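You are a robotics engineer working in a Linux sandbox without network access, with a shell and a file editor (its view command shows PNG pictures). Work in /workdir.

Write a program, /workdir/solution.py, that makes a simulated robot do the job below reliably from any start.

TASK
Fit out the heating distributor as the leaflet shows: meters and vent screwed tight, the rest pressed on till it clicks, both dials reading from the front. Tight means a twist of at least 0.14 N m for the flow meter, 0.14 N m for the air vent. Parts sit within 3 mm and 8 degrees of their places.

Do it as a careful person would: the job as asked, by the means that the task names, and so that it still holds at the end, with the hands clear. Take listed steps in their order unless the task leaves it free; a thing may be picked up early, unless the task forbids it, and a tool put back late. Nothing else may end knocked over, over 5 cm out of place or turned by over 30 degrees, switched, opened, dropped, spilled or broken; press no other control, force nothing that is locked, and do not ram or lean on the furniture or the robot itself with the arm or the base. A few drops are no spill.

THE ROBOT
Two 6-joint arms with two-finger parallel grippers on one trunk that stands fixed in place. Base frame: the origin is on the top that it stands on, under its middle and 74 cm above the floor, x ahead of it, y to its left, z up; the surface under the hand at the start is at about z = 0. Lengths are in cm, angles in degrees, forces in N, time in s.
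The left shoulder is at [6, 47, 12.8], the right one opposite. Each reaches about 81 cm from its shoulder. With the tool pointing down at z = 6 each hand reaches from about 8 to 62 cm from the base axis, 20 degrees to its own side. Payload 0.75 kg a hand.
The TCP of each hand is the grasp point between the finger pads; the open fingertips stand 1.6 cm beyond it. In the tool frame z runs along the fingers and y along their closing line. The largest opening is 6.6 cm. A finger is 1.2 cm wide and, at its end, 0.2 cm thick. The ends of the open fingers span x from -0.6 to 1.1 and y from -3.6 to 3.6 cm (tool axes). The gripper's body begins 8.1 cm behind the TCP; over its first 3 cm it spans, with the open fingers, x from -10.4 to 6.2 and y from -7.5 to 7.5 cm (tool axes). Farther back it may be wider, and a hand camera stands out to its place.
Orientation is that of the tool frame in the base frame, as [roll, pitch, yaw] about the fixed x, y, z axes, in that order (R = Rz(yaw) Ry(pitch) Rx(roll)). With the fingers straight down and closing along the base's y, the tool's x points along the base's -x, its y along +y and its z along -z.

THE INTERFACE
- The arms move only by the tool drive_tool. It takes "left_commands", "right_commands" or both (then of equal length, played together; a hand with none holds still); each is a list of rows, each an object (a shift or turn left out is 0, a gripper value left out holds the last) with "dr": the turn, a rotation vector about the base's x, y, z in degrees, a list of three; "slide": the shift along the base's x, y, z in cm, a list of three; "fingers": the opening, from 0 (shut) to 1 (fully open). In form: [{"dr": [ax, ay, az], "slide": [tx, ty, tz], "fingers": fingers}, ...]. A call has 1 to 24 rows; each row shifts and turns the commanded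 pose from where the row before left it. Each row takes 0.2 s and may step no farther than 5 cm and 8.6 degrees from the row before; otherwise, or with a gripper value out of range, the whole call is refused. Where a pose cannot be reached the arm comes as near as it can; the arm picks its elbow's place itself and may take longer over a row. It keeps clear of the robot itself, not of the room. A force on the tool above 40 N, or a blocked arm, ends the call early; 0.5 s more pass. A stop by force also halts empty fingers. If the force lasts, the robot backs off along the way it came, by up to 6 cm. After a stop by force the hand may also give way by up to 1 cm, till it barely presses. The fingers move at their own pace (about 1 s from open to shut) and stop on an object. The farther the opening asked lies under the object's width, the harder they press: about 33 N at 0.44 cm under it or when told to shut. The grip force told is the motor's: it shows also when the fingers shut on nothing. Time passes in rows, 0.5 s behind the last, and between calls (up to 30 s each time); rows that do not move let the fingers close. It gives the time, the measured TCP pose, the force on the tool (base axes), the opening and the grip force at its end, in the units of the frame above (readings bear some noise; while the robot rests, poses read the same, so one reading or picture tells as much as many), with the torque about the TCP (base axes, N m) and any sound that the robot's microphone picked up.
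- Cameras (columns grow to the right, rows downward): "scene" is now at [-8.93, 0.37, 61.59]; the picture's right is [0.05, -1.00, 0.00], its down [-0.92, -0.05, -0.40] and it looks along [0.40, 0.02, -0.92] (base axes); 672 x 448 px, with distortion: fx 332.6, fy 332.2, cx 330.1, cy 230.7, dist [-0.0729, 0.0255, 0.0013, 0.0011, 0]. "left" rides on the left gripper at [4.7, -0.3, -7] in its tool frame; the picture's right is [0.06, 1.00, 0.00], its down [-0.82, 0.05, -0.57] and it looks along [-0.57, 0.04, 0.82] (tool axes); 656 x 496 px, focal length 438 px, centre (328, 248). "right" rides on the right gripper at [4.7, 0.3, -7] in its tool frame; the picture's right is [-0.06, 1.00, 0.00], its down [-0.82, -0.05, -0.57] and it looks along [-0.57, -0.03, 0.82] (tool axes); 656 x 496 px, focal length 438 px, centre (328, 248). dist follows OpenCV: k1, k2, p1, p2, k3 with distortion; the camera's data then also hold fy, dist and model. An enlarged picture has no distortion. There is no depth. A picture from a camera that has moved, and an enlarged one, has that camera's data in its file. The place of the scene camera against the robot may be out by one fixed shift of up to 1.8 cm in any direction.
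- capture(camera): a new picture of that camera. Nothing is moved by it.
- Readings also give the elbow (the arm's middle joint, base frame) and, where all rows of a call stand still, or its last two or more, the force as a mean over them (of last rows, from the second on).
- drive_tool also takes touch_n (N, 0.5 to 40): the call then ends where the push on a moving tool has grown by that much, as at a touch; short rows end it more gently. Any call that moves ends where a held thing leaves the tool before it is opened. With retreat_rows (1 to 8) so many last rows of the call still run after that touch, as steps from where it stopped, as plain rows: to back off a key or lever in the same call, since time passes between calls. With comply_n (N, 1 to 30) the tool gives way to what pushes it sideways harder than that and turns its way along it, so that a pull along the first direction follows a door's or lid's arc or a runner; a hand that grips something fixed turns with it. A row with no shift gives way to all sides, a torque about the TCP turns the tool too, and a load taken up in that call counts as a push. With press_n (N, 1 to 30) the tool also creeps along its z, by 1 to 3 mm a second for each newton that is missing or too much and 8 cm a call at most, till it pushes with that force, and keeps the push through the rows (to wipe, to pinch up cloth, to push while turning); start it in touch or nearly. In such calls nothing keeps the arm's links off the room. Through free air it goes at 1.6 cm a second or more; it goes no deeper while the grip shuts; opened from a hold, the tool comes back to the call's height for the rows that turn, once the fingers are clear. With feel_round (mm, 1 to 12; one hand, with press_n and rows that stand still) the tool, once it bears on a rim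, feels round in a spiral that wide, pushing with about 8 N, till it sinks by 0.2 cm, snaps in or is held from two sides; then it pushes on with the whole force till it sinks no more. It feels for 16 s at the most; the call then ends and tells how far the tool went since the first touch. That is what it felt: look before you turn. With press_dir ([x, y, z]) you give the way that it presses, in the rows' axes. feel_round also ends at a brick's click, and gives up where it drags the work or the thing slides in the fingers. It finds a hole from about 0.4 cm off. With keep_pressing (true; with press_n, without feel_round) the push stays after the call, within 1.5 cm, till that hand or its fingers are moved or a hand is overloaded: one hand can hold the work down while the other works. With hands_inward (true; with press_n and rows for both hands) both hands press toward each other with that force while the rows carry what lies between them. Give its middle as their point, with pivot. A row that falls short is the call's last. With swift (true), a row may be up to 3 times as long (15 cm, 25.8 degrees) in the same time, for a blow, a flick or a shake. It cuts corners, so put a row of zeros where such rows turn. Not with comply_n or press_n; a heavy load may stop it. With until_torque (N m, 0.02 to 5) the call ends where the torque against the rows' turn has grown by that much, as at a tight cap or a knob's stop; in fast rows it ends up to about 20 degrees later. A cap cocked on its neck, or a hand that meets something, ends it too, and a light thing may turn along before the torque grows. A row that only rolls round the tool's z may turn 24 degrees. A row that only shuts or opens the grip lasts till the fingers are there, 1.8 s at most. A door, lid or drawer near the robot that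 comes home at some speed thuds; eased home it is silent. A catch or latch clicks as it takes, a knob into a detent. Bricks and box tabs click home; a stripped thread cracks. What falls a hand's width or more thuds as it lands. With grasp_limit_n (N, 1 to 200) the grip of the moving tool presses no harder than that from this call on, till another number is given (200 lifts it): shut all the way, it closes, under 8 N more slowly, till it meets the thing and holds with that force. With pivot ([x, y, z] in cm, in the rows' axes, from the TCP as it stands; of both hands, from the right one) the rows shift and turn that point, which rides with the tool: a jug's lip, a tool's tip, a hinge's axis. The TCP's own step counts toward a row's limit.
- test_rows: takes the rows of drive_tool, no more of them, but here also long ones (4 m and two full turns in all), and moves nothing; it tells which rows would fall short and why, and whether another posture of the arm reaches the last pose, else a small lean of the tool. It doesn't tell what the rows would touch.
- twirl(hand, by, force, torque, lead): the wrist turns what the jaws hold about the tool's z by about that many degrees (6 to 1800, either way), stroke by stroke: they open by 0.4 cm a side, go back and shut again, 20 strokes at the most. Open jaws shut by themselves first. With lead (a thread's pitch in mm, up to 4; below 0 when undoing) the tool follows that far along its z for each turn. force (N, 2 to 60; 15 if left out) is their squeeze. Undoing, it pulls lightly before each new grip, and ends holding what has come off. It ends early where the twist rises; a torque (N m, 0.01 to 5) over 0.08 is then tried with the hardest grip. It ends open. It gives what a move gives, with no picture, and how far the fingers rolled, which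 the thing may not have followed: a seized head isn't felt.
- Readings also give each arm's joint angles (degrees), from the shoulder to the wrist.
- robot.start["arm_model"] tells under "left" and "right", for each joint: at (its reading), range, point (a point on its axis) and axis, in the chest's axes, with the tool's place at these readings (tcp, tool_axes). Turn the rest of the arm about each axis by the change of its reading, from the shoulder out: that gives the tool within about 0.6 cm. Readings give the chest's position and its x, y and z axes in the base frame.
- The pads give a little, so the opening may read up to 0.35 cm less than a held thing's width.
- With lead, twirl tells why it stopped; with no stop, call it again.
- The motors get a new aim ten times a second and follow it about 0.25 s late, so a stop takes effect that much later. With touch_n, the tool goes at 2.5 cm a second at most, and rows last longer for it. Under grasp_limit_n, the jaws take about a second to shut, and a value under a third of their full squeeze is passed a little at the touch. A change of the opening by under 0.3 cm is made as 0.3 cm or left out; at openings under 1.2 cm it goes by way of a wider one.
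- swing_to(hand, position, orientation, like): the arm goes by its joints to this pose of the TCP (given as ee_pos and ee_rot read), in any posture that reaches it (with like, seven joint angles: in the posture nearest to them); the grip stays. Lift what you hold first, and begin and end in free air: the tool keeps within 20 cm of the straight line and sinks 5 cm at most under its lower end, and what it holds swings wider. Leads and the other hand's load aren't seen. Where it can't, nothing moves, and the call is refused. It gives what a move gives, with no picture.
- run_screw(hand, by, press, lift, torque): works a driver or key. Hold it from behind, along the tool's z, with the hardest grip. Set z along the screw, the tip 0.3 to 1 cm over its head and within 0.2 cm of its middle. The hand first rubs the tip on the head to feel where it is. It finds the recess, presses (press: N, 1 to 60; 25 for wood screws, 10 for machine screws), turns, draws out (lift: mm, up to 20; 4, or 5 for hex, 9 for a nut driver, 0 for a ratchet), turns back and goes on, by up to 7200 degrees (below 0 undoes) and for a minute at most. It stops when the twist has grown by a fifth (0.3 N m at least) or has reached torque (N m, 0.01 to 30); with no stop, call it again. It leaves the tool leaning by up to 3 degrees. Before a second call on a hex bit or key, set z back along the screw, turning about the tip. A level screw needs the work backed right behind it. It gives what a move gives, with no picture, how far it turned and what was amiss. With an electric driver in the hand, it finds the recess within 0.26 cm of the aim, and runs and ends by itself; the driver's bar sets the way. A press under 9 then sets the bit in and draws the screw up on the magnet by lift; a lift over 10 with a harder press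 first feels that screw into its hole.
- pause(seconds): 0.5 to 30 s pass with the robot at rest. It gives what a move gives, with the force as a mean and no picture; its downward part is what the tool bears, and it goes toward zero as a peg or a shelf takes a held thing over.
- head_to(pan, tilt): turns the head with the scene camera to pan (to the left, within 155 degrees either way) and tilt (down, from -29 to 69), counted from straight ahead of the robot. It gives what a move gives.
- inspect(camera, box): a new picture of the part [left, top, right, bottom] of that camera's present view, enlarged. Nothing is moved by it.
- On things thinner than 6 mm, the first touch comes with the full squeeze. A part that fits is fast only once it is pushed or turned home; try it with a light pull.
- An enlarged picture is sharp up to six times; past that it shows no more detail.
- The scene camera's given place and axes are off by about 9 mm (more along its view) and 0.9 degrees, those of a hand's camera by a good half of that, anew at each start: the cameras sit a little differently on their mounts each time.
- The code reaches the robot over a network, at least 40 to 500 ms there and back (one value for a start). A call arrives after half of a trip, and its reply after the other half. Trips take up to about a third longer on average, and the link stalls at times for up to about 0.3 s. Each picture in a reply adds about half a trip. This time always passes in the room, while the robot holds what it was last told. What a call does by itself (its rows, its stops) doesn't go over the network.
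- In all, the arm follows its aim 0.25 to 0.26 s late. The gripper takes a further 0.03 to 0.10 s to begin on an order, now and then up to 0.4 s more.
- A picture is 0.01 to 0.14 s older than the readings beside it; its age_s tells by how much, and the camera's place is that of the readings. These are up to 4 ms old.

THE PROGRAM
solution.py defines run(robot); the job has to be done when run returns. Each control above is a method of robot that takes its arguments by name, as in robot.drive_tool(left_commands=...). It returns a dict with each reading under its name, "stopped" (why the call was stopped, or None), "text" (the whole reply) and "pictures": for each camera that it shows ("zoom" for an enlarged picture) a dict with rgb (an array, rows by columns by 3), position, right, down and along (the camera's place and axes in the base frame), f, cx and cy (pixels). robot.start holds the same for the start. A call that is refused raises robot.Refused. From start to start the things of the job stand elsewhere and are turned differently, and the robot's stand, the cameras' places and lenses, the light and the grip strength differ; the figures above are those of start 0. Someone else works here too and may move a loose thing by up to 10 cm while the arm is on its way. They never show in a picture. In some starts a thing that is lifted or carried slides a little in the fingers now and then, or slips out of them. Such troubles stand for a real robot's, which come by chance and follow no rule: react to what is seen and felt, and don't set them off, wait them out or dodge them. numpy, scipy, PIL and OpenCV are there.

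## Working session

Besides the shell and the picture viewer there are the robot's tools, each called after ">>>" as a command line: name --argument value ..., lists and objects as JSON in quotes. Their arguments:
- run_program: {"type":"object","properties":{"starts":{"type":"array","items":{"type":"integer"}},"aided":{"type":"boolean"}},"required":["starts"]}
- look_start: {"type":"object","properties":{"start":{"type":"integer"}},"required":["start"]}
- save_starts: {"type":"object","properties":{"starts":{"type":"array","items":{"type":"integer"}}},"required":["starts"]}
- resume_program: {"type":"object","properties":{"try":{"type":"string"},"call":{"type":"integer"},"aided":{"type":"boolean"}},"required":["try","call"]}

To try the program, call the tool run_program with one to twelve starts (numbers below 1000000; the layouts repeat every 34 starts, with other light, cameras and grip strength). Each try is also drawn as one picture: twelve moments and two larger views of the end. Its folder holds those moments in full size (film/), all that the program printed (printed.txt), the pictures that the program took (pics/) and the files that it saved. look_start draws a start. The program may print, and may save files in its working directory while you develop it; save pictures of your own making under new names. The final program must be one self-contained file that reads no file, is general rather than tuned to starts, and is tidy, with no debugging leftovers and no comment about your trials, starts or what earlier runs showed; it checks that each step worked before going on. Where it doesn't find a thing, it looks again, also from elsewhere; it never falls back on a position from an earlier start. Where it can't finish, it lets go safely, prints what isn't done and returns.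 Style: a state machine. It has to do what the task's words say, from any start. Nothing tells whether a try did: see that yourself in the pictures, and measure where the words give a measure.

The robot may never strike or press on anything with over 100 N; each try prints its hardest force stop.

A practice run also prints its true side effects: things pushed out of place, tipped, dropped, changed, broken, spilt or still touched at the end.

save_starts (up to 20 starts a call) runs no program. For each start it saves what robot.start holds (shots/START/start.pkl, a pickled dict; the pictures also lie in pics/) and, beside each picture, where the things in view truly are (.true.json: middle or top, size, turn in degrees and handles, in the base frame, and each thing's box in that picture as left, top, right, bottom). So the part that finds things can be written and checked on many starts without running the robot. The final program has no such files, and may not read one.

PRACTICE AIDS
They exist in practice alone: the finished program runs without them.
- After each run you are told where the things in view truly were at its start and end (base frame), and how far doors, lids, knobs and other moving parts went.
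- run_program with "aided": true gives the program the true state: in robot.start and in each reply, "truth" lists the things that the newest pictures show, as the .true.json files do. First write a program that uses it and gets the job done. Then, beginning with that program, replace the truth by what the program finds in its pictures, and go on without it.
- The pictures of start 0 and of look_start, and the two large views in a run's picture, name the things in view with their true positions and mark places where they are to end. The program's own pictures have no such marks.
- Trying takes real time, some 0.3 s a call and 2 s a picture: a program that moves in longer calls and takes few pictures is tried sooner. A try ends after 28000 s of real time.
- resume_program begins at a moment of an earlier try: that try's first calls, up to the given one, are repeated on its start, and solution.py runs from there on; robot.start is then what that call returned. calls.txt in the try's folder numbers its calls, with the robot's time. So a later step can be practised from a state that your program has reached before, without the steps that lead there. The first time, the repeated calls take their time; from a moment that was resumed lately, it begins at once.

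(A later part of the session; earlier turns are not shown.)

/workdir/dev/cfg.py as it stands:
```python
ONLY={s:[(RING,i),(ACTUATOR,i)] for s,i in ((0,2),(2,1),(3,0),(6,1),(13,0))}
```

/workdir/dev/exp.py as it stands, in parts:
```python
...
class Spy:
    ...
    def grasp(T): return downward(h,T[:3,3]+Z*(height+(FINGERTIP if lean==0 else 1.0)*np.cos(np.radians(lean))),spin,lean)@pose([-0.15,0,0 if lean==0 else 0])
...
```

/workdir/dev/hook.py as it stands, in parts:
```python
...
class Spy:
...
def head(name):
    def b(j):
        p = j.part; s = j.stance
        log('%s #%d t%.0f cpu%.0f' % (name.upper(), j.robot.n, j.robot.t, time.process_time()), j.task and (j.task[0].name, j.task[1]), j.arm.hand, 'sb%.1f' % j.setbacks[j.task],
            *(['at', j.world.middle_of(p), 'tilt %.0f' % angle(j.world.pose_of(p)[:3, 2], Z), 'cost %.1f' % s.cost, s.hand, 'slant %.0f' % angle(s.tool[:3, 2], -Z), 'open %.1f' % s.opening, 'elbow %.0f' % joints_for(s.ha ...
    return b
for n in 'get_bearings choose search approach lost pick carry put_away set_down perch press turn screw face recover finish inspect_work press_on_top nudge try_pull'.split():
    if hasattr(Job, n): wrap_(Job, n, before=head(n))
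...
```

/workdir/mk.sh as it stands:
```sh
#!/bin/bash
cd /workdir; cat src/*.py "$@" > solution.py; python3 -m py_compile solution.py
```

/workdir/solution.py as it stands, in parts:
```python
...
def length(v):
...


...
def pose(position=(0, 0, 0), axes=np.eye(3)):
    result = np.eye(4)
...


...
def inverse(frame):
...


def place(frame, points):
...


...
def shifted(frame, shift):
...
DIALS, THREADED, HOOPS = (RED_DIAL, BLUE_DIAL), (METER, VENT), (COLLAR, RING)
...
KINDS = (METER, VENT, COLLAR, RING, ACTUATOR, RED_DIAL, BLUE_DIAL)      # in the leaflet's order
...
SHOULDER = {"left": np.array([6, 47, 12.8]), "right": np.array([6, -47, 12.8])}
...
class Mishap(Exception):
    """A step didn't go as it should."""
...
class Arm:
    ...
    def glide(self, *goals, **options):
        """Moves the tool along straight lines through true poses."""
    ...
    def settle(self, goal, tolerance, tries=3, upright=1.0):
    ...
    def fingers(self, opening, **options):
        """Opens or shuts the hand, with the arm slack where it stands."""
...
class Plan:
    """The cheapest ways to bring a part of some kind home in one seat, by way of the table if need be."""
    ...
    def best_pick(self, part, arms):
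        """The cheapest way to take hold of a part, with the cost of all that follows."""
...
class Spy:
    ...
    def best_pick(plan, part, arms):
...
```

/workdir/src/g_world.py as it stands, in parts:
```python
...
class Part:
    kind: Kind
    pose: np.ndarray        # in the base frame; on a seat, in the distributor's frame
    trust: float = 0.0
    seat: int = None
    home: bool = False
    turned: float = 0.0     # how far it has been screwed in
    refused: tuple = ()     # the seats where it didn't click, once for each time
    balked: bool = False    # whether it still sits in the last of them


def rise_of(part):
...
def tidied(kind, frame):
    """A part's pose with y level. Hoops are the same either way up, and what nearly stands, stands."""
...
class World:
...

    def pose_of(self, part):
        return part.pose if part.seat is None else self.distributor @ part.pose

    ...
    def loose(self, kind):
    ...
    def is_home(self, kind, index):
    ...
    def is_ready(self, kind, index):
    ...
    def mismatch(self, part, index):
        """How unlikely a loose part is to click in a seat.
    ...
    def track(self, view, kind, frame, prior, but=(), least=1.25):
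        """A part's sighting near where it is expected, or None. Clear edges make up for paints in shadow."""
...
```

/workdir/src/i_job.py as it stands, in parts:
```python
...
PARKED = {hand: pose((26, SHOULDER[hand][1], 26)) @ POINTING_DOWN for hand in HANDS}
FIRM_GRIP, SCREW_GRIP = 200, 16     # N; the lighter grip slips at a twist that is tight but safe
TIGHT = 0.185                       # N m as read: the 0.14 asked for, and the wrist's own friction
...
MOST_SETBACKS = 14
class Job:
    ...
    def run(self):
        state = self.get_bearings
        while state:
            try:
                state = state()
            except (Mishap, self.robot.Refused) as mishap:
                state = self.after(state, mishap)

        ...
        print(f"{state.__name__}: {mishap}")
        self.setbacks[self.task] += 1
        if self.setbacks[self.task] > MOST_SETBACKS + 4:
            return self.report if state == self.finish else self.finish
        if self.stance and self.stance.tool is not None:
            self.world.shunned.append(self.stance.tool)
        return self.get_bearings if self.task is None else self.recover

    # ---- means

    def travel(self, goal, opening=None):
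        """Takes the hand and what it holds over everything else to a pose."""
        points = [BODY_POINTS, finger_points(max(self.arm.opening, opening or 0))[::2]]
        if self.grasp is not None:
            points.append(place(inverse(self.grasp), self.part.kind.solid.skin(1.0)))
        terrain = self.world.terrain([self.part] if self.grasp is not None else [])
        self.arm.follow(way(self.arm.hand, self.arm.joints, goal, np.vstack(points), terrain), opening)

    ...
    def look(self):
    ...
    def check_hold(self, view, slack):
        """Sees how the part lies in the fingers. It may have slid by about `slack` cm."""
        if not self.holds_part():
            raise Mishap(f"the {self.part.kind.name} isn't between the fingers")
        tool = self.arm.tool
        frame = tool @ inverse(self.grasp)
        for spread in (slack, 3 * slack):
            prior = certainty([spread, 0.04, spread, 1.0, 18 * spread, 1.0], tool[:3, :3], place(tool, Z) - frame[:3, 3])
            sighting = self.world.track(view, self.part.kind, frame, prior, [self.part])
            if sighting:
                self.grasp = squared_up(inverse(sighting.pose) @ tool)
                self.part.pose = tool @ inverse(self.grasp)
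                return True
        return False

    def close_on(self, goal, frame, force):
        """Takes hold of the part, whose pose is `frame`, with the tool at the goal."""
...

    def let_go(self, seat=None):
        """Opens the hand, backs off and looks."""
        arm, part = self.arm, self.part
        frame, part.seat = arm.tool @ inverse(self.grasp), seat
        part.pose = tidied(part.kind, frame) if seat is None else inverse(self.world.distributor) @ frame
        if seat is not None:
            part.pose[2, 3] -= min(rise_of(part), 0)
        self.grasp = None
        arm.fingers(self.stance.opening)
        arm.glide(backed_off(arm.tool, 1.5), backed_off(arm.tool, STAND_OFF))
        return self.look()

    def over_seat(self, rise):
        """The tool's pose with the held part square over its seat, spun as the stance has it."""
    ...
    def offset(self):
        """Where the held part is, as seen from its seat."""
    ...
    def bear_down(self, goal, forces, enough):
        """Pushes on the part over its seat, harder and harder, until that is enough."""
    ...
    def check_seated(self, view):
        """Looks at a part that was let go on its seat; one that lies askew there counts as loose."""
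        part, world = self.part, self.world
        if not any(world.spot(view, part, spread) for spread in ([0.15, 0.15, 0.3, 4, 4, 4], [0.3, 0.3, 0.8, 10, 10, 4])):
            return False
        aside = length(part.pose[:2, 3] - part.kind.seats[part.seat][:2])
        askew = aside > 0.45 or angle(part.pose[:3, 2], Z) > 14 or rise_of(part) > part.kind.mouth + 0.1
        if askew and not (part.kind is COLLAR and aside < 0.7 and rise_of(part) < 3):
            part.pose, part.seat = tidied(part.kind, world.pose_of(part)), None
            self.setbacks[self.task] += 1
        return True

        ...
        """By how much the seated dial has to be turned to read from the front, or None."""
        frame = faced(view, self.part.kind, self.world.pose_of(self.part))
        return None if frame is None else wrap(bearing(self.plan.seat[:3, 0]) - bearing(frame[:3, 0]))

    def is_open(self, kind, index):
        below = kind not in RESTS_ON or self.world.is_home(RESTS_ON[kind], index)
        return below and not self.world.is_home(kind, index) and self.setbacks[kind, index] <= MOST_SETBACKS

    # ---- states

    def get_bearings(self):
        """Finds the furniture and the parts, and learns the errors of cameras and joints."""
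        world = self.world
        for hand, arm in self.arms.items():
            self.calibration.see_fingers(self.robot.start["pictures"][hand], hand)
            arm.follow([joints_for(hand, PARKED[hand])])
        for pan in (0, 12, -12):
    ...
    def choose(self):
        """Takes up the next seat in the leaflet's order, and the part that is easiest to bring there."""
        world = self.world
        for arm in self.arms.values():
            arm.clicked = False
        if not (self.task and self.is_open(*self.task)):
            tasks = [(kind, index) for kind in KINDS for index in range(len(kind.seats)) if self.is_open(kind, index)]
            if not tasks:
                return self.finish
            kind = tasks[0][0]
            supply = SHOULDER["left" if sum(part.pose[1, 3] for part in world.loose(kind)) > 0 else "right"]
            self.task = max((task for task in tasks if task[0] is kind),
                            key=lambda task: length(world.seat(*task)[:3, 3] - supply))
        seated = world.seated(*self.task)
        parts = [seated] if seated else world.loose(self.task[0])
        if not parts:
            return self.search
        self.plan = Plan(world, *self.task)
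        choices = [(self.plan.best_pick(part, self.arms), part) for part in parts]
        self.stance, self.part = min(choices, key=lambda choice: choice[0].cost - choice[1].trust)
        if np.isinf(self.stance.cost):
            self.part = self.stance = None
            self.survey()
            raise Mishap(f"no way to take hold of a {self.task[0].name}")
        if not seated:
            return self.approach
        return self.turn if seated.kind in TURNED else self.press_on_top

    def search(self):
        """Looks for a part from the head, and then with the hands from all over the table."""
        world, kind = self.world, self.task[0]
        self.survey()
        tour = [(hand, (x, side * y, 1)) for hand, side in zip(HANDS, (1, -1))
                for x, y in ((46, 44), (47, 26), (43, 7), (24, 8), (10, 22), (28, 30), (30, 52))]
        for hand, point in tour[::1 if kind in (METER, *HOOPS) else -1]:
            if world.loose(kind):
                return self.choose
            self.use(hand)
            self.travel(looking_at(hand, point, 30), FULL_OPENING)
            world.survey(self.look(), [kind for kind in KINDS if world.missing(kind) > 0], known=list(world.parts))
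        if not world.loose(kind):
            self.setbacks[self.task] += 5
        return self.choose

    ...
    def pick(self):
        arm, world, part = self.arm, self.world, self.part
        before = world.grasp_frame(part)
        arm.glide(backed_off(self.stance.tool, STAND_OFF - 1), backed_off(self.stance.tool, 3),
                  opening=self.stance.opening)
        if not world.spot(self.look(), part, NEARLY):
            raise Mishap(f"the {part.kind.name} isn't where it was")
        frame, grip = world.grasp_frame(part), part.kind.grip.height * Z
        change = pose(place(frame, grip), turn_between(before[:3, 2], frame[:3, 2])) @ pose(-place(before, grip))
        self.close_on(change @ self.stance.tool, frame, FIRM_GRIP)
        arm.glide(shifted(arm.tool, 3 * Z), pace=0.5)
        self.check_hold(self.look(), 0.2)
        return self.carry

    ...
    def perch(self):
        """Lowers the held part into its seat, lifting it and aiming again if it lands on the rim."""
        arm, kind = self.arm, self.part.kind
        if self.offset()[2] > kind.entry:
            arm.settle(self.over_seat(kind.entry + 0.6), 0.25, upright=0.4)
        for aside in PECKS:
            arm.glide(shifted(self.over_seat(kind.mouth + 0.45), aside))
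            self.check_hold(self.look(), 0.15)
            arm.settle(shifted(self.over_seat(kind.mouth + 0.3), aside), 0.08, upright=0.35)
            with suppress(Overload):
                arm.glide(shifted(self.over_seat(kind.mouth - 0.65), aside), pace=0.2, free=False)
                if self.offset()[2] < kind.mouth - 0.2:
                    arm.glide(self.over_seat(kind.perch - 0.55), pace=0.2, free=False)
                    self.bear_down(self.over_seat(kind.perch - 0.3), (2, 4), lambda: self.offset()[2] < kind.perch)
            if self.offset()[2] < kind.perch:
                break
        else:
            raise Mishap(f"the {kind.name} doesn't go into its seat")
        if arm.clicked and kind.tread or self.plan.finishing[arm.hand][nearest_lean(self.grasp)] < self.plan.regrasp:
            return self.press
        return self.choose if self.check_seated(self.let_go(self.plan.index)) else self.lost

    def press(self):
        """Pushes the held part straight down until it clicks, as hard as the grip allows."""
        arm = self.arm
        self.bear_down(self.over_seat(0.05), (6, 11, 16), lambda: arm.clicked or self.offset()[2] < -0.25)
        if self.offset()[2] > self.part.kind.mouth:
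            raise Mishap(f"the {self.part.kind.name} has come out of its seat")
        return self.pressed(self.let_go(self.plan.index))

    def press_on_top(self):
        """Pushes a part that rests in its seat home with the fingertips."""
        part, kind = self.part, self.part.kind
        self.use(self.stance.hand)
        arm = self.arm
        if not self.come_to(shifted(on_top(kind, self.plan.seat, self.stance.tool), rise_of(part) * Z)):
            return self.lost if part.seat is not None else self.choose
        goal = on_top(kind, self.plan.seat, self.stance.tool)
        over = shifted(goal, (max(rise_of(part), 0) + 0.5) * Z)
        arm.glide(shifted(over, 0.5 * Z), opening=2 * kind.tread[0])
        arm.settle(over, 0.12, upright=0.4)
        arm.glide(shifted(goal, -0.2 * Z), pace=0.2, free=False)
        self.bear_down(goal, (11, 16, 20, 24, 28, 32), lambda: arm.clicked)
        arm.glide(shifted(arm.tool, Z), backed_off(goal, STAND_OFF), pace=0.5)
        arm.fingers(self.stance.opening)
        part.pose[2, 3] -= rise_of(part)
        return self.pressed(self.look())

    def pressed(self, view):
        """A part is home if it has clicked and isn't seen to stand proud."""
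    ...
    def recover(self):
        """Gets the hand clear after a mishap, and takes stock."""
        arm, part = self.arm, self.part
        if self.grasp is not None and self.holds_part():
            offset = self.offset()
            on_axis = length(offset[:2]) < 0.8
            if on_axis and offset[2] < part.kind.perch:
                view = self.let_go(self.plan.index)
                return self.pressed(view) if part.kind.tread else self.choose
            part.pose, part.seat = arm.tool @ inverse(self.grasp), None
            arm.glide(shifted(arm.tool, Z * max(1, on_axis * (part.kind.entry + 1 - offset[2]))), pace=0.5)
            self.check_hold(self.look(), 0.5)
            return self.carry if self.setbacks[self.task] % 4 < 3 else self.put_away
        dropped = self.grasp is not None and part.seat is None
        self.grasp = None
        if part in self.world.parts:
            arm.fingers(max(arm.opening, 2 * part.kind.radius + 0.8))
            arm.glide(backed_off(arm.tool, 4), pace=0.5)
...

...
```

```bash
cd /workdir && cat > /tmp/ed.py <<'EOF'
def sub(f, a, b, n=1):
    f = '/workdir/' + f
    s = open(f).read(); assert s.count(a) >= 1, (f, a); assert n != 1 or s.count(a) == 1, (f, a, s.count(a)); open(f, 'w').write(s.replace(a, b))
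def between(f, a, z, b):
    """replace from the start of a up to (not including) z"""
    f = '/workdir/' + f
    s = open(f).read(); assert s.count(a) == 1, (f, a, s.count(a)); i = s.index(a); j = s.index(z, i + len(a)); open(f, 'w').write(s[:i] + b + s[j:])
EOF
cp /tmp/ed.py dev/ed.py; cd dev; python3 - <<'EOF'
from ed import *
J='src/i_job.py'
sub('src/g_world.py', '''    def pose_of(self, part):''', '''    def seat_at(self, kind, frame):
        """The seat on whose axis a part at this pose is, and how far over home; else None and no end."""
        offsets = place(inverse(self.distributor), frame[:3, 3]) - kind.seats
        index = int(length(offsets[:, :2]).argmin())
        return (index, offsets[index, 2]) if length(offsets[index, :2]) < 0.8 else (None, np.inf)

    def pose_of(self, part):''')
sub(J, """            try:
                state = state()
""", """            try:
                self.heed_pops()
                state = state()
""")
sub(J, '''    # ---- means
''', '''    def heed_pops(self):
        """What has popped off under the hand is no longer home."""
        clipped = [part for part in self.world.parts if part.home and part.kind not in THREADED]
        if self.arm.clicks < 0 and clipped:
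            min(clipped, key=lambda part: length((self.world.pose_of(part) - self.arm.tool)[:2, 3])).home = False
        self.arm.clicks = max(self.arm.clicks, 0)

    # ---- means
''')
sub(J, "self.world.track(view, self.part.kind, frame, prior, [self.part])", "self.world.track(view, self.part.kind, frame, prior, [self.part], least=1.05)")
sub(J, '''    def let_go(self, seat=None):''', '''    def draw_off(self, goal, frame):
        """Lifts the part from its seat, with a grip too light to pull what is under it along if that will do."""
        arm, part = self.arm, self.part
        self.close_on(goal, frame, LIGHT_GRIP * (1 + part.tugs))
        part.seat, part.tugs = None, part.tugs + 1
        arm.glide(shifted(arm.tool, (part.kind.mouth + 0.4) * Z), pace=0.15, free=False)
        self.check_hold(self.look(), 0.5)
        if self.world.seat_at(part.kind, part.pose)[1] < part.kind.mouth:
            raise Mishap(f"the {part.kind.name} sticks on its seat")
        part.balked, part.tugs, self.grasp[1, 3] = False, 0, 0
        arm.fingers(0, grasp_limit_n=FIRM_GRIP)

    def let_go(self, seat=None):''')
sub('src/g_world.py', """    balked: bool = False    # whether it still sits in the last of them
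""", """    balked: bool = False    # whether it still sits in the last of them
    tugs: int = 0           # how often it has stuck there when it was to be lifted
""")
sub(J, "FIRM_GRIP, SCREW_GRIP = 200, 16     # N; the lighter grip slips at a twist that is tight but safe", "FIRM_GRIP, LIGHT_GRIP = 200, 7      # N\nSCREW_GRIP = 16                     # N; this grip slips at a twist that is tight but safe")
between(J, "    def is_open(self, kind, index):", "    # ---- states", '''    def open_tasks(self):
        """The seats that are to be filled next: those of the first kind in the leaflet that has any left."""
        world = self.world
        tasks = [(kind, index) for kind in KINDS for index in range(len(kind.seats))
                 if world.is_ready(kind, index) and not world.is_home(kind, index)
                 and self.setbacks[kind, index] <= MOST_SETBACKS]
        return [task for task in tasks if task[0] is tasks[0][0]]

    def next_task(self, tasks, stray):
        """For a stray part the seat that it has been tried in least; else the one farthest from the supply."""
        world = self.world
        if stray:
            free = [task for task in tasks if task[0] is stray.kind and world.seated(*task) in (None, stray)]
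            return min(free, key=lambda task: stray.refused.count(task[1]), default=(stray.kind, stray.seat))
        if self.task in tasks:
            return self.task
        supply = SHOULDER["left" if sum(part.pose[1, 3] for part in world.loose(tasks[0][0])) > 0 else "right"]
        return max(tasks, key=lambda task: length(world.seat(*task)[:3, 3] - supply))

''')
between(J, "        for arm in self.arms.values():\n            arm.clicked = False", "        if np.isinf(self.stance.cost):\n            self.part = self.stance = None", '''        for arm in self.arms.values():
            arm.clicks = 0
        tasks, stray = self.open_tasks(), next(filter(world.is_astray, world.parts), None)
        if not tasks and not stray:
            return self.finish
        self.task = kind, index = self.next_task(tasks, stray)
        seated = None if stray else world.seated(kind, index)
        parts = [stray or seated] if stray or seated else world.loose(kind)
        if not parts:
            return self.search
        self.plan = Plan(world, kind, index, fetch=not seated)
        stances = {part: self.plan.best_pick(part, self.arms) for part in parts}
        self.part = min(parts, key=lambda part: stances[part].cost - part.trust + world.mismatch(part, index))
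        self.stance = stances[self.part]
''')
sub(J, """        self.close_on(change @ self.stance.tool, frame, FIRM_GRIP)
        arm.glide(shifted(arm.tool, 3 * Z), pace=0.5)
""", """        if part.seat is None:
            self.close_on(change @ self.stance.tool, frame, FIRM_GRIP)
        else:
            self.draw_off(change @ self.stance.tool, frame)
        arm.glide(shifted(arm.tool, max(3, part.kind.entry - 1) * Z), pace=0.5)
""")
sub(J, "self.is_open(*self.task))", "self.task in self.open_tasks())")
sub(J, """            self.check_hold(self.look(), 0.15)
            arm.settle(""", """            self.check_hold(self.look(), 0.15)
            if arm.clicks < 0:
                raise Mishap(f"something has popped off under the {kind.name}")
            arm.settle(""")
sub(J, """                if self.offset()[2] < kind.mouth - 0.2:
                    arm.glide(self.over_seat(kind.perch - 0.55), pace=0.2, free=False)
                    self.bear_down(self.over_seat(kind.perch - 0.3), (2, 4), lambda: self.offset()[2] < kind.perch)
""", """                if self.offset()[2] < kind.mouth - (0.05 if kind.tread else 0.2):
                    arm.glide(self.over_seat(kind.perch - 0.55), pace=0.2, free=False)
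                    self.bear_down(self.over_seat(kind.perch - 0.3), (2, 4, 7, 11) if kind.tread else (2, 4),
                                   lambda: self.offset()[2] < kind.perch)
""")
sub(J, "self.bear_down(self.over_seat(0.05), (6, 11, 16), ", "self.bear_down(self.over_seat(0.05), (6, 11, 16, 19), ")
sub(J, """        self.bear_down(goal, (11, 16, 20, 24, 28, 32), lambda: arm.clicked)
""", """        self.bear_down(goal, range(12, 33 if part.seat in part.refused else 25, 4), lambda: arm.clicked)
        if not arm.clicked:
            part.balked, part.refused = True, (*part.refused, part.seat)
""")
between(J, "            offset = self.offset()\n            on_axis", "            self.check_hold(self.look(), 0.5)\n            return self.carry if", """            frame = arm.tool @ inverse(self.grasp)
            seat, rise = self.world.seat_at(part.kind, frame)
            if rise < (part.kind.mouth if part.balked else part.kind.perch):
                view = self.let_go(seat)
                return self.pressed(view) if part.kind.tread else self.choose
            part.pose, part.seat, part.balked = frame, None, False
            arm.glide(shifted(arm.tool, Z * max(1, part.kind.entry + 1 - rise)), pace=0.5)
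""")
sub(J, """            part.pose, part.seat = tidied(part.kind, world.pose_of(part)), None
""", """            part.pose, part.seat, part.balked = tidied(part.kind, world.pose_of(part)), None, False
""")
sub(J, """            self.setbacks[self.task] += 5
""", """            world.blanks.clear()
            self.setbacks[self.task] += 5
""")
sub(J, """                view = self.let_go(seat)
                return self.pressed(view) if part.kind.tread else self.choose
""", """                return self.pressed(self.let_go(seat)) if part.kind.tread else self.seen_seated(self.let_go(seat))
""") if 0 else None
sub('dev/hook.py', "for n in 'get_bearings choose", "for n in 'draw_off get_bearings choose")
sub('dev/hook.py', "    def b(j):", "    def b(j, *a):")
sub('dev/hook.py', "if p and s and s.tool is not None and name in", "if p and s and s.tool is not None and p in j.world.parts and name in")
EOF
cd ..; grep -n "Plan(" -r dev src; echo 'ONLY={}' > dev/cfg.py; ./mk.sh dev/hook.py; python3 -m pyflakes solution.py 2>/dev/null | head; ls shots
```

```text
dev/t_plan.py:16:                P=Plan(W,kind,i); n+=1; st,part=min([(P.best_pick(p,arms),p) for p in W.loose(kind)],key=lambda c:c[0].cost)
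src/i_job.py:262:        self.plan = Plan(world, kind, index, fetch=not seated)
0
1
10
11
12
13
14
15
16
2
3
4
5
6
7
8
9
```

```bash
cd /workdir
free -m | head -2
```

```text
               total        used        free      shared  buff/cache   available
Mem:            3984         287        3778          13          86        3697
```

>>> run_program --starts '[1,2,3,4,5,6,7,8]' --aided true

```text
start 1: the program ran to its end; ended at 1840 s after 1085 calls; force stops 2, the hardest at 40 N; side effects: none; picture: runs/021_start1/film.png
truly, at the start (base frame, cm): heating distributor middle [31.5, 5.6, 5.5], turned -90.0 degrees; flow meter middle [42.0, 43.5, 4.8], turned -90.0 degrees; flow meter middle [42.0, 37.9, 4.8], turned -90.0 degrees; flow meter middle [42.0, 32.3, 4.8], turned -90.0 degrees; flow meter middle [42.0, 26.7, 4.8], turned -90.0 degrees; air vent middle [42.0, -32.2, 5.2], turned -90.0 degrees; lock collar middle [34.3, 28.6, 1.9], turned -94.0 degrees; lock collar middle [48.8, 42.9, 1.2], turned -47.0 degrees; lock collar middle [48.8, 30.4, 1.2], turned -18.0 degrees; lock collar middle [35.9, 44.9, 1.9], turned 69.0 degrees; adaptor ring middle [32.4, 34.1, 1.8], turned 13.0 degrees; adaptor ring middle [28.9, 27.3, 1.8], turned 3.0 degrees; adaptor ring middle [12.7, 35.2, 0.6], turned 75.0 degrees; adaptor ring middle [19.7, 43.1, 1.8], turned -130.0 degrees; actuator head middle [50.3, -10.4, 2.6], turned 30.0 degrees; actuator head middle [53.1, -35.4, 2.0], turned 4.0 degrees
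truly, at the end (base frame, cm): heating distributor middle [31.5, 5.6, 5.5], turned -90.0 degrees; flow meter middle [35.1, 1.8, 11.2], turned 47.0 degrees; flow meter middle [35.1, -3.7, 11.2], turned -101.0 degrees; flow meter middle [35.1, 12.8, 11.2], turned -173.0 degrees; flow meter middle [35.1, 7.3, 11.2], turned -101.0 degrees; air vent middle [35.1, -9.1, 10.8], turned -66.0 degrees; lock collar middle [35.1, 12.8, 9.7], turned 21.0 degrees; lock collar middle [35.1, -3.7, 9.7], turned -132.0 degrees; lock collar middle [35.1, 7.3, 9.7], turned -50.0 degrees; lock collar middle [35.1, 1.8, 9.7], turned -58.0 degrees; adaptor ring middle [27.9, 12.8, 8.6], turned 23.0 degrees; actuator head middle [50.3, -10.4, 2.6], turned 30.0 degrees; actuator head middle [27.9, 7.3, 10.8], turned -3.0 degrees; actuator head middle [27.9, 1.8, 10.8], turned -148.0 degrees; actuator head middle [27.9, -3.7, 10.8], turned 177.0 degrees; red thermometer middle [35.1, 18.5, 9.5], turned -86.0 degrees
pick: the lock collar isn't where it was
Not done: actuator head 1

start 2: the program ran to its end; ended at 1392 s after 944 calls; force stops 1, the hardest at 40 N; side effects: none; picture: runs/021_start2/film.png
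truly, at the start (base frame, cm): heating distributor middle [31.5, -4.4, 5.5], turned -90.0 degrees; flow meter middle [42.2, 40.0, 1.2], turned 115.0 degrees; flow meter middle [42.0, 27.9, 4.8], turned -90.0 degrees; flow meter middle [42.0, 22.3, 4.8], turned -90.0 degrees; flow meter middle [42.1, 12.1, 2.4], turned -74.0 degrees; air vent middle [42.0, -42.2, 5.2], turned -90.0 degrees; lock collar middle [35.3, 18.5, 1.9], turned -90.0 degrees; lock collar middle [47.9, 30.7, 1.6], turned -119.0 degrees; lock collar middle [35.3, 34.6, 1.9], turned 57.0 degrees; lock collar middle [28.7, 18.5, 1.9], turned -90.0 degrees; adaptor ring middle [49.3, 21.4, 0.6], turned -162.0 degrees; adaptor ring middle [34.1, 28.0, 1.8], turned 167.0 degrees; adaptor ring middle [16.7, 24.4, 1.3], turned -88.0 degrees; adaptor ring middle [21.6, 34.8, 1.8], turned -13.0 degrees; actuator head middle [43.0, -8.0, 3.2], turned 27.0 degrees; actuator head middle [33.7, -42.0, 3.2], turned 21.0 degrees
truly, at the end (base frame, cm): heating distributor middle [31.5, -4.4, 5.5], turned -90.0 degrees; flow meter middle [35.1, -2.7, 11.2], turned 110.0 degrees; flow meter middle [35.1, -13.7, 11.2], turned 28.0 degrees; flow meter middle [35.1, -8.2, 11.2], turned 180.0 degrees; flow meter middle [35.1, 2.8, 11.2], turned -177.0 degrees; air vent middle [35.1, -19.1, 10.8], turned -66.0 degrees; lock collar middle [35.1, -13.7, 9.7], turned -171.0 degrees; lock collar middle [35.1, -2.7, 9.7], turned -136.0 degrees; lock collar middle [35.1, -8.2, 9.7], turned -37.0 degrees; lock collar middle [35.1, 2.8, 9.7], turned -111.0 degrees; actuator head middle [27.9, 2.8, 10.8], turned -164.0 degrees; actuator head middle [27.9, -2.7, 10.8], turned -136.0 degrees; actuator head middle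 [27.9, -8.2, 10.8], turned 123.0 degrees; actuator head middle [27.9, -13.7, 10.8], turned -148.0 degrees; red thermometer middle [35.1, 8.5, 9.5], turned -90.0 degrees; blue thermometer middle [27.9, 8.5, 9.5], turned -90.0 degrees
The distributor is fitted out.

start 3: the program ran to its end; ended at 2093 s after 1297 calls; force stops 5, the hardest at 42 N; side effects: none; picture: runs/021_start3/film.png
truly, at the start (base frame, cm): heating distributor middle [31.5, -5.4, 5.5], turned -90.0 degrees; flow meter middle [41.9, 32.5, 4.8], turned -90.0 degrees; flow meter middle [41.9, 26.9, 4.8], turned -90.0 degrees; flow meter middle [41.9, 21.3, 4.8], turned -90.0 degrees; flow meter middle [41.9, 15.7, 4.8], turned -90.0 degrees; air vent middle [42.0, -43.2, 5.2], turned -90.0 degrees; lock collar middle [27.3, 23.0, 1.9], turned -62.0 degrees; lock collar middle [47.9, 30.2, 1.5], turned -179.0 degrees; lock collar middle [47.0, 17.6, 1.9], turned -68.0 degrees; lock collar middle [37.1, 32.0, 1.9], turned 30.0 degrees; adaptor ring middle [34.0, 26.1, 1.8], turned 27.0 degrees; adaptor ring middle [27.6, 30.1, 1.8], turned 5.0 degrees; adaptor ring middle [18.3, 19.2, 1.8], turned -173.0 degrees; adaptor ring middle [18.8, 33.2, 1.8], turned 96.0 degrees; actuator head middle [46.1, -16.2, 3.2], turned -76.0 degrees; actuator head middle [30.8, -42.7, 3.2], turned 99.0 degrees
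truly, at the end (base frame, cm): heating distributor middle [31.4, -5.4, 5.5], turned -90.0 degrees; flow meter middle [35.0, 1.8, 11.2], turned -129.0 degrees; flow meter middle [35.0, -14.7, 11.2], turned 3.0 degrees; flow meter middle [35.0, -9.2, 11.2], turned -110.0 degrees; flow meter middle [35.0, -3.7, 11.2], turned -105.0 degrees; air vent middle [35.0, -20.1, 10.8], turned -137.0 degrees; lock collar middle [35.0, 1.8, 9.7], turned -75.0 degrees; lock collar middle [35.0, -3.7, 9.7], turned 151.0 degrees; lock collar middle [35.0, -14.7, 9.7], turned -140.0 degrees; lock collar middle [35.0, -9.2, 9.7], turned -76.0 degrees; adaptor ring middle [27.8, -14.7, 8.6], turned -55.0 degrees; adaptor ring middle [27.8, 1.8, 8.6], turned -171.0 degrees; actuator head middle [27.8, -9.2, 10.8], turned 45.0 degrees; actuator head middle [27.8, -3.7, 10.8], turned -101.0 degrees; actuator head middle [31.1, -1.5, 7.8], turned 5.0 degrees; actuator head middle [10.5, -9.0, 2.6], turned -89.0 degrees
pick: the adaptor ring isn't where it was
carry: stopped in row 6 (right hand): the held thing left the tool; the commanded pose is now the measured one
pick: the actuator head isn't where it was
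pick: the actuator head isn't where it was
pick: the actuator head isn't where it was
Not done: actuator head 1, actuator head 4

start 4: the program ran to its end; ended at 1231 s after 960 calls; force stops 0; side effects: none; picture: runs/021_start4/film.png
truly, at the start (base frame, cm): heating distributor middle [32.3, 5.9, 5.5], turned 139.0 degrees; flow meter middle [42.0, 43.5, 4.8], turned -90.0 degrees; flow meter middle [42.0, 37.9, 4.8], turned -90.0 degrees; flow meter middle [42.0, 32.3, 4.8], turned -90.0 degrees; flow meter middle [42.0, 26.7, 4.8], turned -90.0 degrees; air vent middle [42.0, -32.2, 5.2], turned -90.0 degrees; lock collar middle [48.0, 45.7, 1.5], turned -178.0 degrees; lock collar middle [35.3, 35.3, 1.9], turned -90.0 degrees; lock collar middle [29.6, 42.2, 1.9], turned 69.0 degrees; lock collar middle [48.1, 35.6, 1.4], turned 41.0 degrees; adaptor ring middle [28.7, 35.3, 1.8], turned -90.0 degrees; adaptor ring middle [33.5, 27.9, 1.8], turned 83.0 degrees; adaptor ring middle [23.0, 36.2, 1.8], turned -121.0 degrees; adaptor ring middle [3.9, 28.9, 0.6], turned -14.0 degrees; actuator head middle [51.6, -17.5, 2.0], turned 25.0 degrees; actuator head middle [51.1, -23.0, 2.0], turned 59.0 degrees
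truly, at the end (base frame, cm): heating distributor middle [32.2, 5.9, 5.5], turned 139.0 degrees; flow meter middle [27.0, 5.7, 11.2], turned -141.0 degrees; flow meter middle [31.1, 2.1, 11.2], turned -133.0 degrees; flow meter middle [35.2, -1.5, 11.2], turned -93.0 degrees; flow meter middle [29.7, 8.8, 2.4], turned -160.0 degrees; air vent middle [18.8, 12.9, 10.8], turned -46.0 degrees; lock collar middle [48.1, 45.7, 1.4], turned 180.0 degrees; lock collar middle [31.1, 2.1, 9.7], turned -118.0 degrees; lock collar middle [27.0, 5.7, 9.7], turned 29.0 degrees; lock collar middle [35.2, -1.5, 9.7], turned -84.0 degrees; adaptor ring middle [40.0, 3.9, 8.6], turned -138.0 degrees; actuator head middle [51.6, -17.3, 2.0], turned 29.0 degrees; actuator head middle [35.9, 7.5, 10.8], turned 85.0 degrees; actuator head middle [31.7, 11.1, 10.8], turned -34.0 degrees; actuator head middle [27.6, 14.8, 10.8], turned -1.0 degrees; red thermometer middle [39.5, -5.3, 9.5], turned 139.0 degrees
screw: the flow meter is tight but not home
carry: the flow meter isn't between the fingers
carry: stopped in row 21 (right hand): the held thing left the tool; the commanded pose is now the measured one
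approach: no way to take hold of this actuator head
choose: no way to take hold of a actuator head
choose: no way to take hold of a actuator head
choose: no way to take hold of a actuator head
choose: no way to take hold of a actuator head
choose: no way to take hold of a actuator head
choose: no way to take hold of a actuator head
choose: no way to take hold of a actuator head
choose: no way to take hold of a actuator head
choose: no way to take hold of a actuator head
choose: no way to take hold of a actuator head
choose: no way to take hold of a actuator head
choose: no way to take hold of a actuator head
choose: no way to take hold of a actuator head
choose: no way to take hold of a actuator head
Not done: flow meter 4, lock collar 4, actuator head 1

start 5: the program ran to its end; ended at 1852 s after 1026 calls; force stops 3, the hardest at 40 N; side effects: none; picture: runs/021_start5/film.png
truly, at the start (base frame, cm): heating distributor middle [30.9, 5.9, 5.5], turned -91.0 degrees; flow meter middle [42.1, 43.6, 4.8], turned -91.0 degrees; flow meter middle [42.0, 38.0, 4.8], turned -91.0 degrees; flow meter middle [41.9, 32.4, 4.8], turned -91.0 degrees; flow meter middle [42.7, 15.7, 2.4], turned -76.0 degrees; air vent middle [40.7, -32.1, 5.2], turned -91.0 degrees; lock collar middle [35.2, 28.7, 1.9], turned -91.0 degrees; lock collar middle [48.8, 37.4, 1.2], turned -76.0 degrees; lock collar middle [35.4, 42.3, 1.9], turned -91.0 degrees; lock collar middle [28.6, 28.8, 1.9], turned -91.0 degrees; adaptor ring middle [37.7, 37.5, 1.8], turned 98.0 degrees; adaptor ring middle [29.9, 45.2, 1.8], turned 179.0 degrees; adaptor ring middle [19.5, 42.2, 1.8], turned -175.0 degrees; adaptor ring middle [16.2, 34.5, 1.1], turned 23.0 degrees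; actuator head middle [44.5, -12.5, 3.2], turned 68.0 degrees; actuator head middle [35.5, -34.6, 3.2], turned -98.0 degrees
truly, at the end (base frame, cm): heating distributor middle [30.9, 5.9, 5.5], turned -91.0 degrees; flow meter middle [34.6, 7.5, 11.2], turned -126.0 degrees; flow meter middle [34.5, 2.0, 11.2], turned -176.0 degrees; flow meter middle [34.3, -3.5, 11.2], turned -122.0 degrees; flow meter middle [34.7, 13.0, 11.2], turned 175.0 degrees; air vent middle [34.2, -8.9, 10.8], turned -57.0 degrees; lock collar middle [34.6, 7.5, 9.7], turned -91.0 degrees; lock collar middle [34.3, -3.5, 9.7], turned -84.0 degrees; lock collar middle [34.5, 2.0, 9.7], turned 168.0 degrees; lock collar middle [34.7, 13.0, 9.7], turned -4.0 degrees; actuator head middle [27.5, 13.1, 10.8], turned -116.0 degrees; actuator head middle [27.4, 7.6, 10.8], turned -121.0 degrees; actuator head middle [27.3, 2.1, 10.8], turned 169.0 degrees; actuator head middle [27.1, -3.4, 10.8], turned -100.0 degrees; red thermometer middle [34.8, 18.7, 9.5], turned -90.0 degrees; blue thermometer middle [27.6, 18.8, 9.5], turned -91.0 degrees
pick: the adaptor ring isn't where it was
approach: no way to take hold of this actuator head
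pick: the actuator head isn't where it was
The distributor is fitted out.

start 6: the program ran to its end; ended at 2047 s after 1332 calls; force stops 2, the hardest at 40 N; side effects: none; picture: runs/021_start6/film.png
truly, at the start (base frame, cm): heating distributor middle [38.8, -5.7, 5.5], turned 99.0 degrees; flow meter middle [42.2, 40.7, 1.2], turned 88.0 degrees; flow meter middle [42.0, 27.9, 4.8], turned -90.0 degrees; flow meter middle [42.0, 22.3, 4.8], turned -90.0 degrees; flow meter middle [42.0, 16.7, 4.8], turned -90.0 degrees; air vent middle [42.0, -42.2, 5.2], turned -90.0 degrees; lock collar middle [37.7, 24.3, 1.9], turned 180.0 degrees; lock collar middle [48.0, 33.9, 1.5], turned -80.0 degrees; lock collar middle [29.4, 28.5, 1.9], turned -112.0 degrees; lock collar middle [48.2, 18.7, 1.4], turned 98.0 degrees; adaptor ring middle [33.4, 18.4, 1.8], turned -140.0 degrees; adaptor ring middle [28.3, 35.1, 1.8], turned -99.0 degrees; adaptor ring middle [13.4, 22.3, 0.6], turned 151.0 degrees; adaptor ring middle [19.2, 35.6, 1.8], turned 30.0 degrees; actuator head middle [34.0, -27.5, 3.8], turned -90.0 degrees; actuator head middle [49.8, -40.6, 2.0], turned 102.0 degrees
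truly, at the end (base frame, cm): heating distributor middle [38.8, -5.7, 5.5], turned 99.0 degrees; flow meter middle [33.8, 2.9, 11.2], turned -105.0 degrees; flow meter middle [34.6, -2.5, 11.2], turned 155.0 degrees; flow meter middle [35.5, -7.9, 11.2], turned 169.0 degrees; flow meter middle [36.3, -13.4, 11.2], turned -125.0 degrees; air vent middle [42.0, -42.2, 5.2], turned -90.0 degrees; lock collar middle [36.3, -13.4, 9.7], turned 102.0 degrees; lock collar middle [34.6, -2.5, 9.7], turned -178.0 degrees; lock collar middle [35.5, -7.9, 9.7], turned -172.0 degrees; lock collar middle [33.8, 2.9, 9.7], turned -30.0 degrees; adaptor ring middle [41.0, 4.0, 9.2], turned -168.0 degrees; actuator head middle [43.4, -12.3, 10.8], turned -40.0 degrees; actuator head middle [42.6, -6.8, 10.8], turned 133.0 degrees; actuator head middle [41.7, -1.4, 10.8], turned -114.0 degrees; actuator head middle [50.8, 2.3, 2.0], turned 161.0 degrees; red thermometer middle [37.2, -19.0, 9.5], turned 98.0 degrees
choose: no way to take hold of a adaptor ring
choose: no way to take hold of a adaptor ring
choose: no way to take hold of a adaptor ring
choose: no way to take hold of a adaptor ring
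choose: no way to take hold of a adaptor ring
choose: no way to take hold of a adaptor ring
choose: no way to take hold of a adaptor ring
choose: no way to take hold of a adaptor ring
choose: no way to take hold of a adaptor ring
choose: no way to take hold of a adaptor ring
choose: no way to take hold of a adaptor ring
choose: no way to take hold of a adaptor ring
approach: no way to take hold of this actuator head
Not done: air vent 1, adaptor ring 4, actuator head 4

start 7: the program ran to its end; ended at 2411 s after 1536 calls; force stops 2, the hardest at 40 N; side effects: none; picture: runs/021_start7/film.png
truly, at the start (base frame, cm): heating distributor middle [33.2, -6.0, 5.5], turned -14.0 degrees; flow meter middle [42.0, 33.5, 4.8], turned -90.0 degrees; flow meter middle [42.0, 27.9, 4.8], turned -90.0 degrees; flow meter middle [42.0, 22.3, 4.8], turned -90.0 degrees; flow meter middle [41.9, 10.7, 2.4], turned -6.0 degrees; air vent middle [42.0, -42.2, 5.2], turned -90.0 degrees; lock collar middle [35.3, 18.5, 1.9], turned -90.0 degrees; lock collar middle [37.2, 27.8, 1.9], turned 54.0 degrees; lock collar middle [46.5, 24.2, 1.9], turned 90.0 degrees; lock collar middle [27.8, 14.7, 1.9], turned -122.0 degrees; adaptor ring middle [28.1, 28.2, 1.8], turned 133.0 degrees; adaptor ring middle [31.6, 35.6, 1.8], turned -152.0 degrees; adaptor ring middle [13.1, 24.8, 0.6], turned 119.0 degrees; adaptor ring middle [20.6, 28.7, 1.8], turned -17.0 degrees; actuator head middle [29.9, -24.3, 3.2], turned 5.0 degrees; actuator head middle [35.9, -37.6, 3.2], turned -3.0 degrees
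truly, at the end (base frame, cm): heating distributor middle [33.2, -5.9, 5.5], turned -15.0 degrees; flow meter middle [32.5, -2.0, 11.2], turned -127.0 degrees; flow meter middle [37.8, -3.4, 11.2], turned -145.0 degrees; flow meter middle [43.1, -4.9, 11.2], turned 166.0 degrees; flow meter middle [27.2, -0.6, 11.2], turned 58.0 degrees; air vent middle [48.3, -6.3, 10.8], turned -45.0 degrees; lock collar middle [32.5, -2.0, 9.7], turned -148.0 degrees; lock collar middle [27.2, -0.6, 9.7], turned 18.0 degrees; lock collar middle [37.8, -3.4, 9.7], turned 22.0 degrees; lock collar middle [43.1, -4.9, 9.7], turned -112.0 degrees; actuator head middle [25.3, -7.5, 10.8], turned -136.0 degrees; actuator head middle [30.6, -8.9, 10.9], turned 15.0 degrees; actuator head middle [35.9, -10.4, 10.8], turned -111.0 degrees; actuator head middle [41.2, -11.8, 10.8], turned -51.0 degrees; red thermometer middle [21.7, 0.9, 9.5], turned -15.0 degrees; blue thermometer middle [19.8, -6.0, 9.5], turned -18.0 degrees
perch: the actuator head doesn't go into its seat
Not done: actuator head 2, actuator head 4

start 8: the program ran to its end; ended at 1412 s after 1119 calls; force stops 2, the hardest at 40 N; side effects: none; picture: runs/021_start8/film.png
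truly, at the start (base frame, cm): heating distributor middle [31.5, -4.4, 5.5], turned -90.0 degrees; flow meter middle [42.0, 33.5, 4.8], turned -90.0 degrees; flow meter middle [42.0, 27.9, 4.8], turned -90.0 degrees; flow meter middle [42.0, 22.3, 4.8], turned -90.0 degrees; flow meter middle [42.0, 9.5, 2.4], turned -130.0 degrees; air vent middle [42.0, -42.2, 5.2], turned -90.0 degrees; lock collar middle [48.3, 32.6, 1.4], turned 68.0 degrees; lock collar middle [34.3, 18.5, 1.9], turned 157.0 degrees; lock collar middle [34.2, 29.0, 1.9], turned 5.0 degrees; lock collar middle [28.7, 18.5, 1.9], turned -90.0 degrees; adaptor ring middle [28.7, 25.3, 1.8], turned -90.0 degrees; adaptor ring middle [46.8, 25.7, 1.8], turned -117.0 degrees; adaptor ring middle [23.8, 25.6, 1.8], turned -81.0 degrees; adaptor ring middle [6.5, 21.6, 0.6], turned 127.0 degrees; actuator head middle [50.8, -17.4, 2.0], turned 1.0 degrees; actuator head middle [49.8, -29.1, 2.0], turned 79.0 degrees
truly, at the end (base frame, cm): heating distributor middle [31.5, -4.4, 5.5], turned -90.0 degrees; flow meter middle [35.1, -2.7, 11.2], turned -140.0 degrees; flow meter middle [35.1, -13.7, 11.2], turned 20.0 degrees; flow meter middle [35.1, -8.2, 11.2], turned -110.0 degrees; flow meter middle [42.0, 9.5, 2.4], turned -130.0 degrees; air vent middle [35.1, -19.1, 10.8], turned -52.0 degrees; lock collar middle [35.1, -2.7, 9.7], turned -7.0 degrees; lock collar middle [35.1, -8.2, 9.7], turned 68.0 degrees; lock collar middle [35.1, -13.7, 9.7], turned -67.0 degrees; lock collar middle [21.7, 12.3, 1.9], turned -91.0 degrees; adaptor ring middle [27.9, 2.8, 8.6], turned 155.0 degrees; actuator head middle [50.8, -17.4, 2.0], turned 1.0 degrees; actuator head middle [27.9, -2.7,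 10.8], turned -76.0 degrees; actuator head middle [27.9, -8.2, 10.8], turned 139.0 degrees; actuator head middle [27.9, -13.7, 10.8], turned 161.0 degrees; red thermometer middle [35.1, 8.5, 9.6], turned -89.0 degrees
choose: no way to take hold of a flow meter
choose: no way to take hold of a flow meter
choose: no way to take hold of a flow meter
choose: no way to take hold of a flow meter
choose: no way to take hold of a flow meter
choose: no way to take hold of a flow meter
choose: no way to take hold of a flow meter
choose: no way to take hold of a flow meter
choose: no way to take hold of a flow meter
choose: no way to take hold of a flow meter
choose: no way to take hold of a flow meter
choose: no way to take hold of a flow meter
choose: no way to take hold of a flow meter
choose: no way to take hold of a flow meter
choose: no way to take hold of a flow meter
pick: the lock collar isn't where it was
choose: no way to take hold of a actuator head
choose: no way to take hold of a actuator head
choose: no way to take hold of a actuator head
choose: no way to take hold of a actuator head
choose: no way to take hold of a actuator head
choose: no way to take hold of a actuator head
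choose: no way to take hold of a actuator head
choose: no way to take hold of a actuator head
choose: no way to take hold of a actuator head
choose: no way to take hold of a actuator head
Not done: flow meter 1, lock collar 1, actuator head 1
```

```bash
cd /workdir; for s in 1 2 3 4 5 6 7 8; do tail -2 runs/021_start$s/log.txt | grep END | cut -c1-40; done; cat > S <<'EOF'
#!/bin/bash
# S run start [from to]: states and events only
W=${W:-130} /workdir/L $@ | grep -E "^[A-Z]|heard|stopped|False|survey" | grep -vE "^(CHOOSE|TURN|PICK)" | sed -E "s/ cpu[0-9]+//; s/ open [0-9.]+//"
EOF
chmod +x S; ./S 21 1 | awk '/actuator/{f=1} f' | head -120
```

```text
END #1085 t1840 cpu71 mem269 [ -2.85   0
END #944 t1392 cpu66 mem269 [  0.05  -0.
END #1297 t2092 cpu86 mem270 [  0.37  -0
END #960 t1231 cpu118 mem269 [ -0.29   0
END #1026 t1851 cpu71 mem269 [ -0.46  -0
END #1332 t2047 cpu151 mem269 [ 0.14 -0.
END #1536 t2411 cpu95 mem269 [ -0.77   0
END #1119 t1412 cpu145 mem269 [ -0.    -
APPROACH #679 t1234 ('actuator head', 0) left sb0.0 at [52.76 -36.26 2.01] tilt 90 cost 4.8 right slant 45 elbow 70
CARRY #691 t1254 ('actuator head', 0) right sb0.0
PERCH #695 t1268 ('actuator head', 0) right sb0.0 at [28.29 12.76 13.53] tilt 2 cost 2.8 right slant 45 elbow 78
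PRESS_ON_TOP #709 t1284 ('actuator head', 0) right sb0.0 at [28.37 12.57 10.91] tilt 0 cost 0.3 left slant 0 elbow 
 #720 drive_tool stopped in row 1 (left hand) at 40 N 
APPROACH #723 t1311 ('actuator head', 1) left sb0.0 at [28.39 12.63 10.92] tilt 0 cost 0.1 left slant 0 elbow 94
DRAW_OFF #727 t1316 ('actuator head', 1) left sb0.0
CARRY #735 t1326 ('actuator head', 1) left sb0.0
PERCH #737 t1329 ('actuator head', 1) left sb0.0 at [28.14 7.15 14.57] tilt 1 cost 0.0 left slant 1 elbow 82
PRESS #742 t1335 ('actuator head', 1) left sb0.0
 #745 drive_tool heard: snap
APPROACH #748 t1341 ('actuator head', 3) left sb0.0 at [19.43 -32.67 3.18] tilt 91 cost 4.8 right slant 36 elbow 14
CARRY #758 t1358 ('actuator head', 3) right sb0.0
PERCH #761 t1366 ('actuator head', 3) right sb0.0 at [28.33 -4.03 14.15] tilt 2 cost 3.6 right slant 56 elbow 104
PRESS_ON_TOP #771 t1377 ('actuator head', 3) right sb0.0 at [28.14 -3.96 10.79] tilt 1 cost 0.3 right slant 0 elbow
APPROACH #783 t1395 ('actuator head', 0) right sb1.5 at [28.08 -3.99 10.85] tilt 0 cost 1.8 left slant 10 elbow 59
DRAW_OFF #788 t1408 ('actuator head', 0) left sb1.5
CARRY #798 t1420 ('actuator head', 0) left sb1.5
PERCH #800 t1424 ('actuator head', 0) left sb1.5 at [28.32 12.37 14.02] tilt 0 cost 0.9 left slant 10 elbow 103
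PRESS #806 t1432 ('actuator head', 0) left sb1.5
PRESS_ON_TOP #813 t1439 ('actuator head', 0) left sb3.0 at [28.46 12.7 10.86] tilt 0 cost 0.1 left slant 0 elbow 94
 #823 drive_tool stopped in row 1 (left hand) at 40 N 
APPROACH #826 t1455 ('actuator head', 2) left sb0.0 at [28.38 12.71 10.9] tilt 1 cost 0.5 left slant 5 elbow 99
DRAW_OFF #830 t1460 ('actuator head', 2) left sb0.0
CARRY #839 t1472 ('actuator head', 2) left sb0.0
PERCH #841 t1475 ('actuator head', 2) left sb0.0 at [27.94 1.69 13.87] tilt 0 cost 0.3 left slant 5 elbow 72
PRESS #848 t1484 ('actuator head', 2) left sb0.0
 #850 drive_tool heard: snap
APPROACH #853 t1489 ('actuator head', 3) left sb1.5 at [20.2 -18.63 3.19] tilt 90 cost 4.6 right slant 40 elbow 104
CARRY #864 t1509 ('actuator head', 3) right sb1.5
PERCH #867 t1516 ('actuator head', 3) right sb1.5 at [28.29 -3.63 13.87] tilt 1 cost 3.6 right slant 55 elbow 103
PRESS_ON_TOP #878 t1529 ('actuator head', 3) right sb1.5 at [28.09 -3.98 10.96] tilt 1 cost 0.4 right slant 0 elbow
 #886 drive_tool heard: snap
APPROACH #889 t1546 ('actuator head', 0) right sb4.5 at [46.81 65.11 2.43] tilt 106 cost 7.1 left slant 31 elbow 56
 spot #892 False sup 0.13 agr 0.00 shr 0.94 moved [0. 0. 0.] 0 tilt 106 
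LOST #892 t1555 ('actuator head', 0) left sb4.5
 survey scene [0, 0, 0, 0, 0, 1, 1] missing [0, 0, 0, 0, 1, 0, 0]
SEARCH #901 t1561 ('actuator head', 0) left sb5.2
 survey scene [0, 0, 0, 0, 0, 1, 1] missing [0, 0, 0, 0, 1, 0, 0]
SEARCH #938 t1618 ('actuator head', 0) left sb10.2
 survey scene [0, 0, 0, 0, 0, 1, 1] missing [0, 0, 0, 0, 1, 0, 0]
APPROACH #976 t1671 ('red dial', 0) left sb0.0 at [32.12 -25.53 2.87] tilt 0 cost 5.5 right slant 0 elbow 118
CARRY #986 t1685 ('red dial', 0) right sb0.0
SET_DOWN #988 t1689 ('red dial', 0) right sb0.0 at [12.18 -0.02 4.22] tilt 0 cost 5.3 right slant 0 elbow 84
APPROACH #994 t1696 ('red dial', 0) right sb0.6 at [12.03 0.01 1.54] tilt 0 cost 3.0 left slant 0 elbow 84
CARRY #1005 t1718 ('red dial', 0) left sb0.6
PERCH #1007 t1722 ('red dial', 0) left sb0.6 at [35.68 18.45 12.54] tilt 0 cost 2.7 left slant 0 elbow 94
FACE #1021 t1738 ('red dial', 0) left sb0.6
PRESS #1029 t1751 ('red dial', 0) left sb0.6
 #1030 drive_tool heard: snap
APPROACH #1033 t1756 ('blue dial', 0) left sb0.0 at [36.94 -18.69 2.92] tilt 0 cost 5.0 right slant 0 elbow 99
CARRY #1043 t1773 ('blue dial', 0) right sb0.0
SET_DOWN #1045 t1778 ('blue dial', 0) right sb0.0 at [12.11 0.07 4.02] tilt 1 cost 4.7 right slant 0 elbow 84
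APPROACH #1050 t1784 ('blue dial', 0) right sb0.6 at [11.96 -0.08 1.51] tilt 0 cost 2.4 left slant 0 elbow 84
CARRY #1062 t1807 ('blue dial', 0) left sb0.6
PERCH #1064 t1811 ('blue dial', 0) left sb0.6 at [28.33 17.7 12.72] tilt 0 cost 2.1 left slant 5 elbow 102
FACE #1072 t1820 ('blue dial', 0) left sb0.6
PRESS #1080 t1831 ('blue dial', 0) left sb0.6
 #1081 drive_tool heard: snap
FINISH #1084 t1836 ('blue dial', 0) left sb0.6
END #1085 t1840 mem269 [-2.85 0.92 -0.81 5.15 -2.65 1.39 -0.07 0.02 -0.44 -1.83 1.1 3.87 0.01 -0.24 -0.32 0.47 -0.4 -0.36 -0
```

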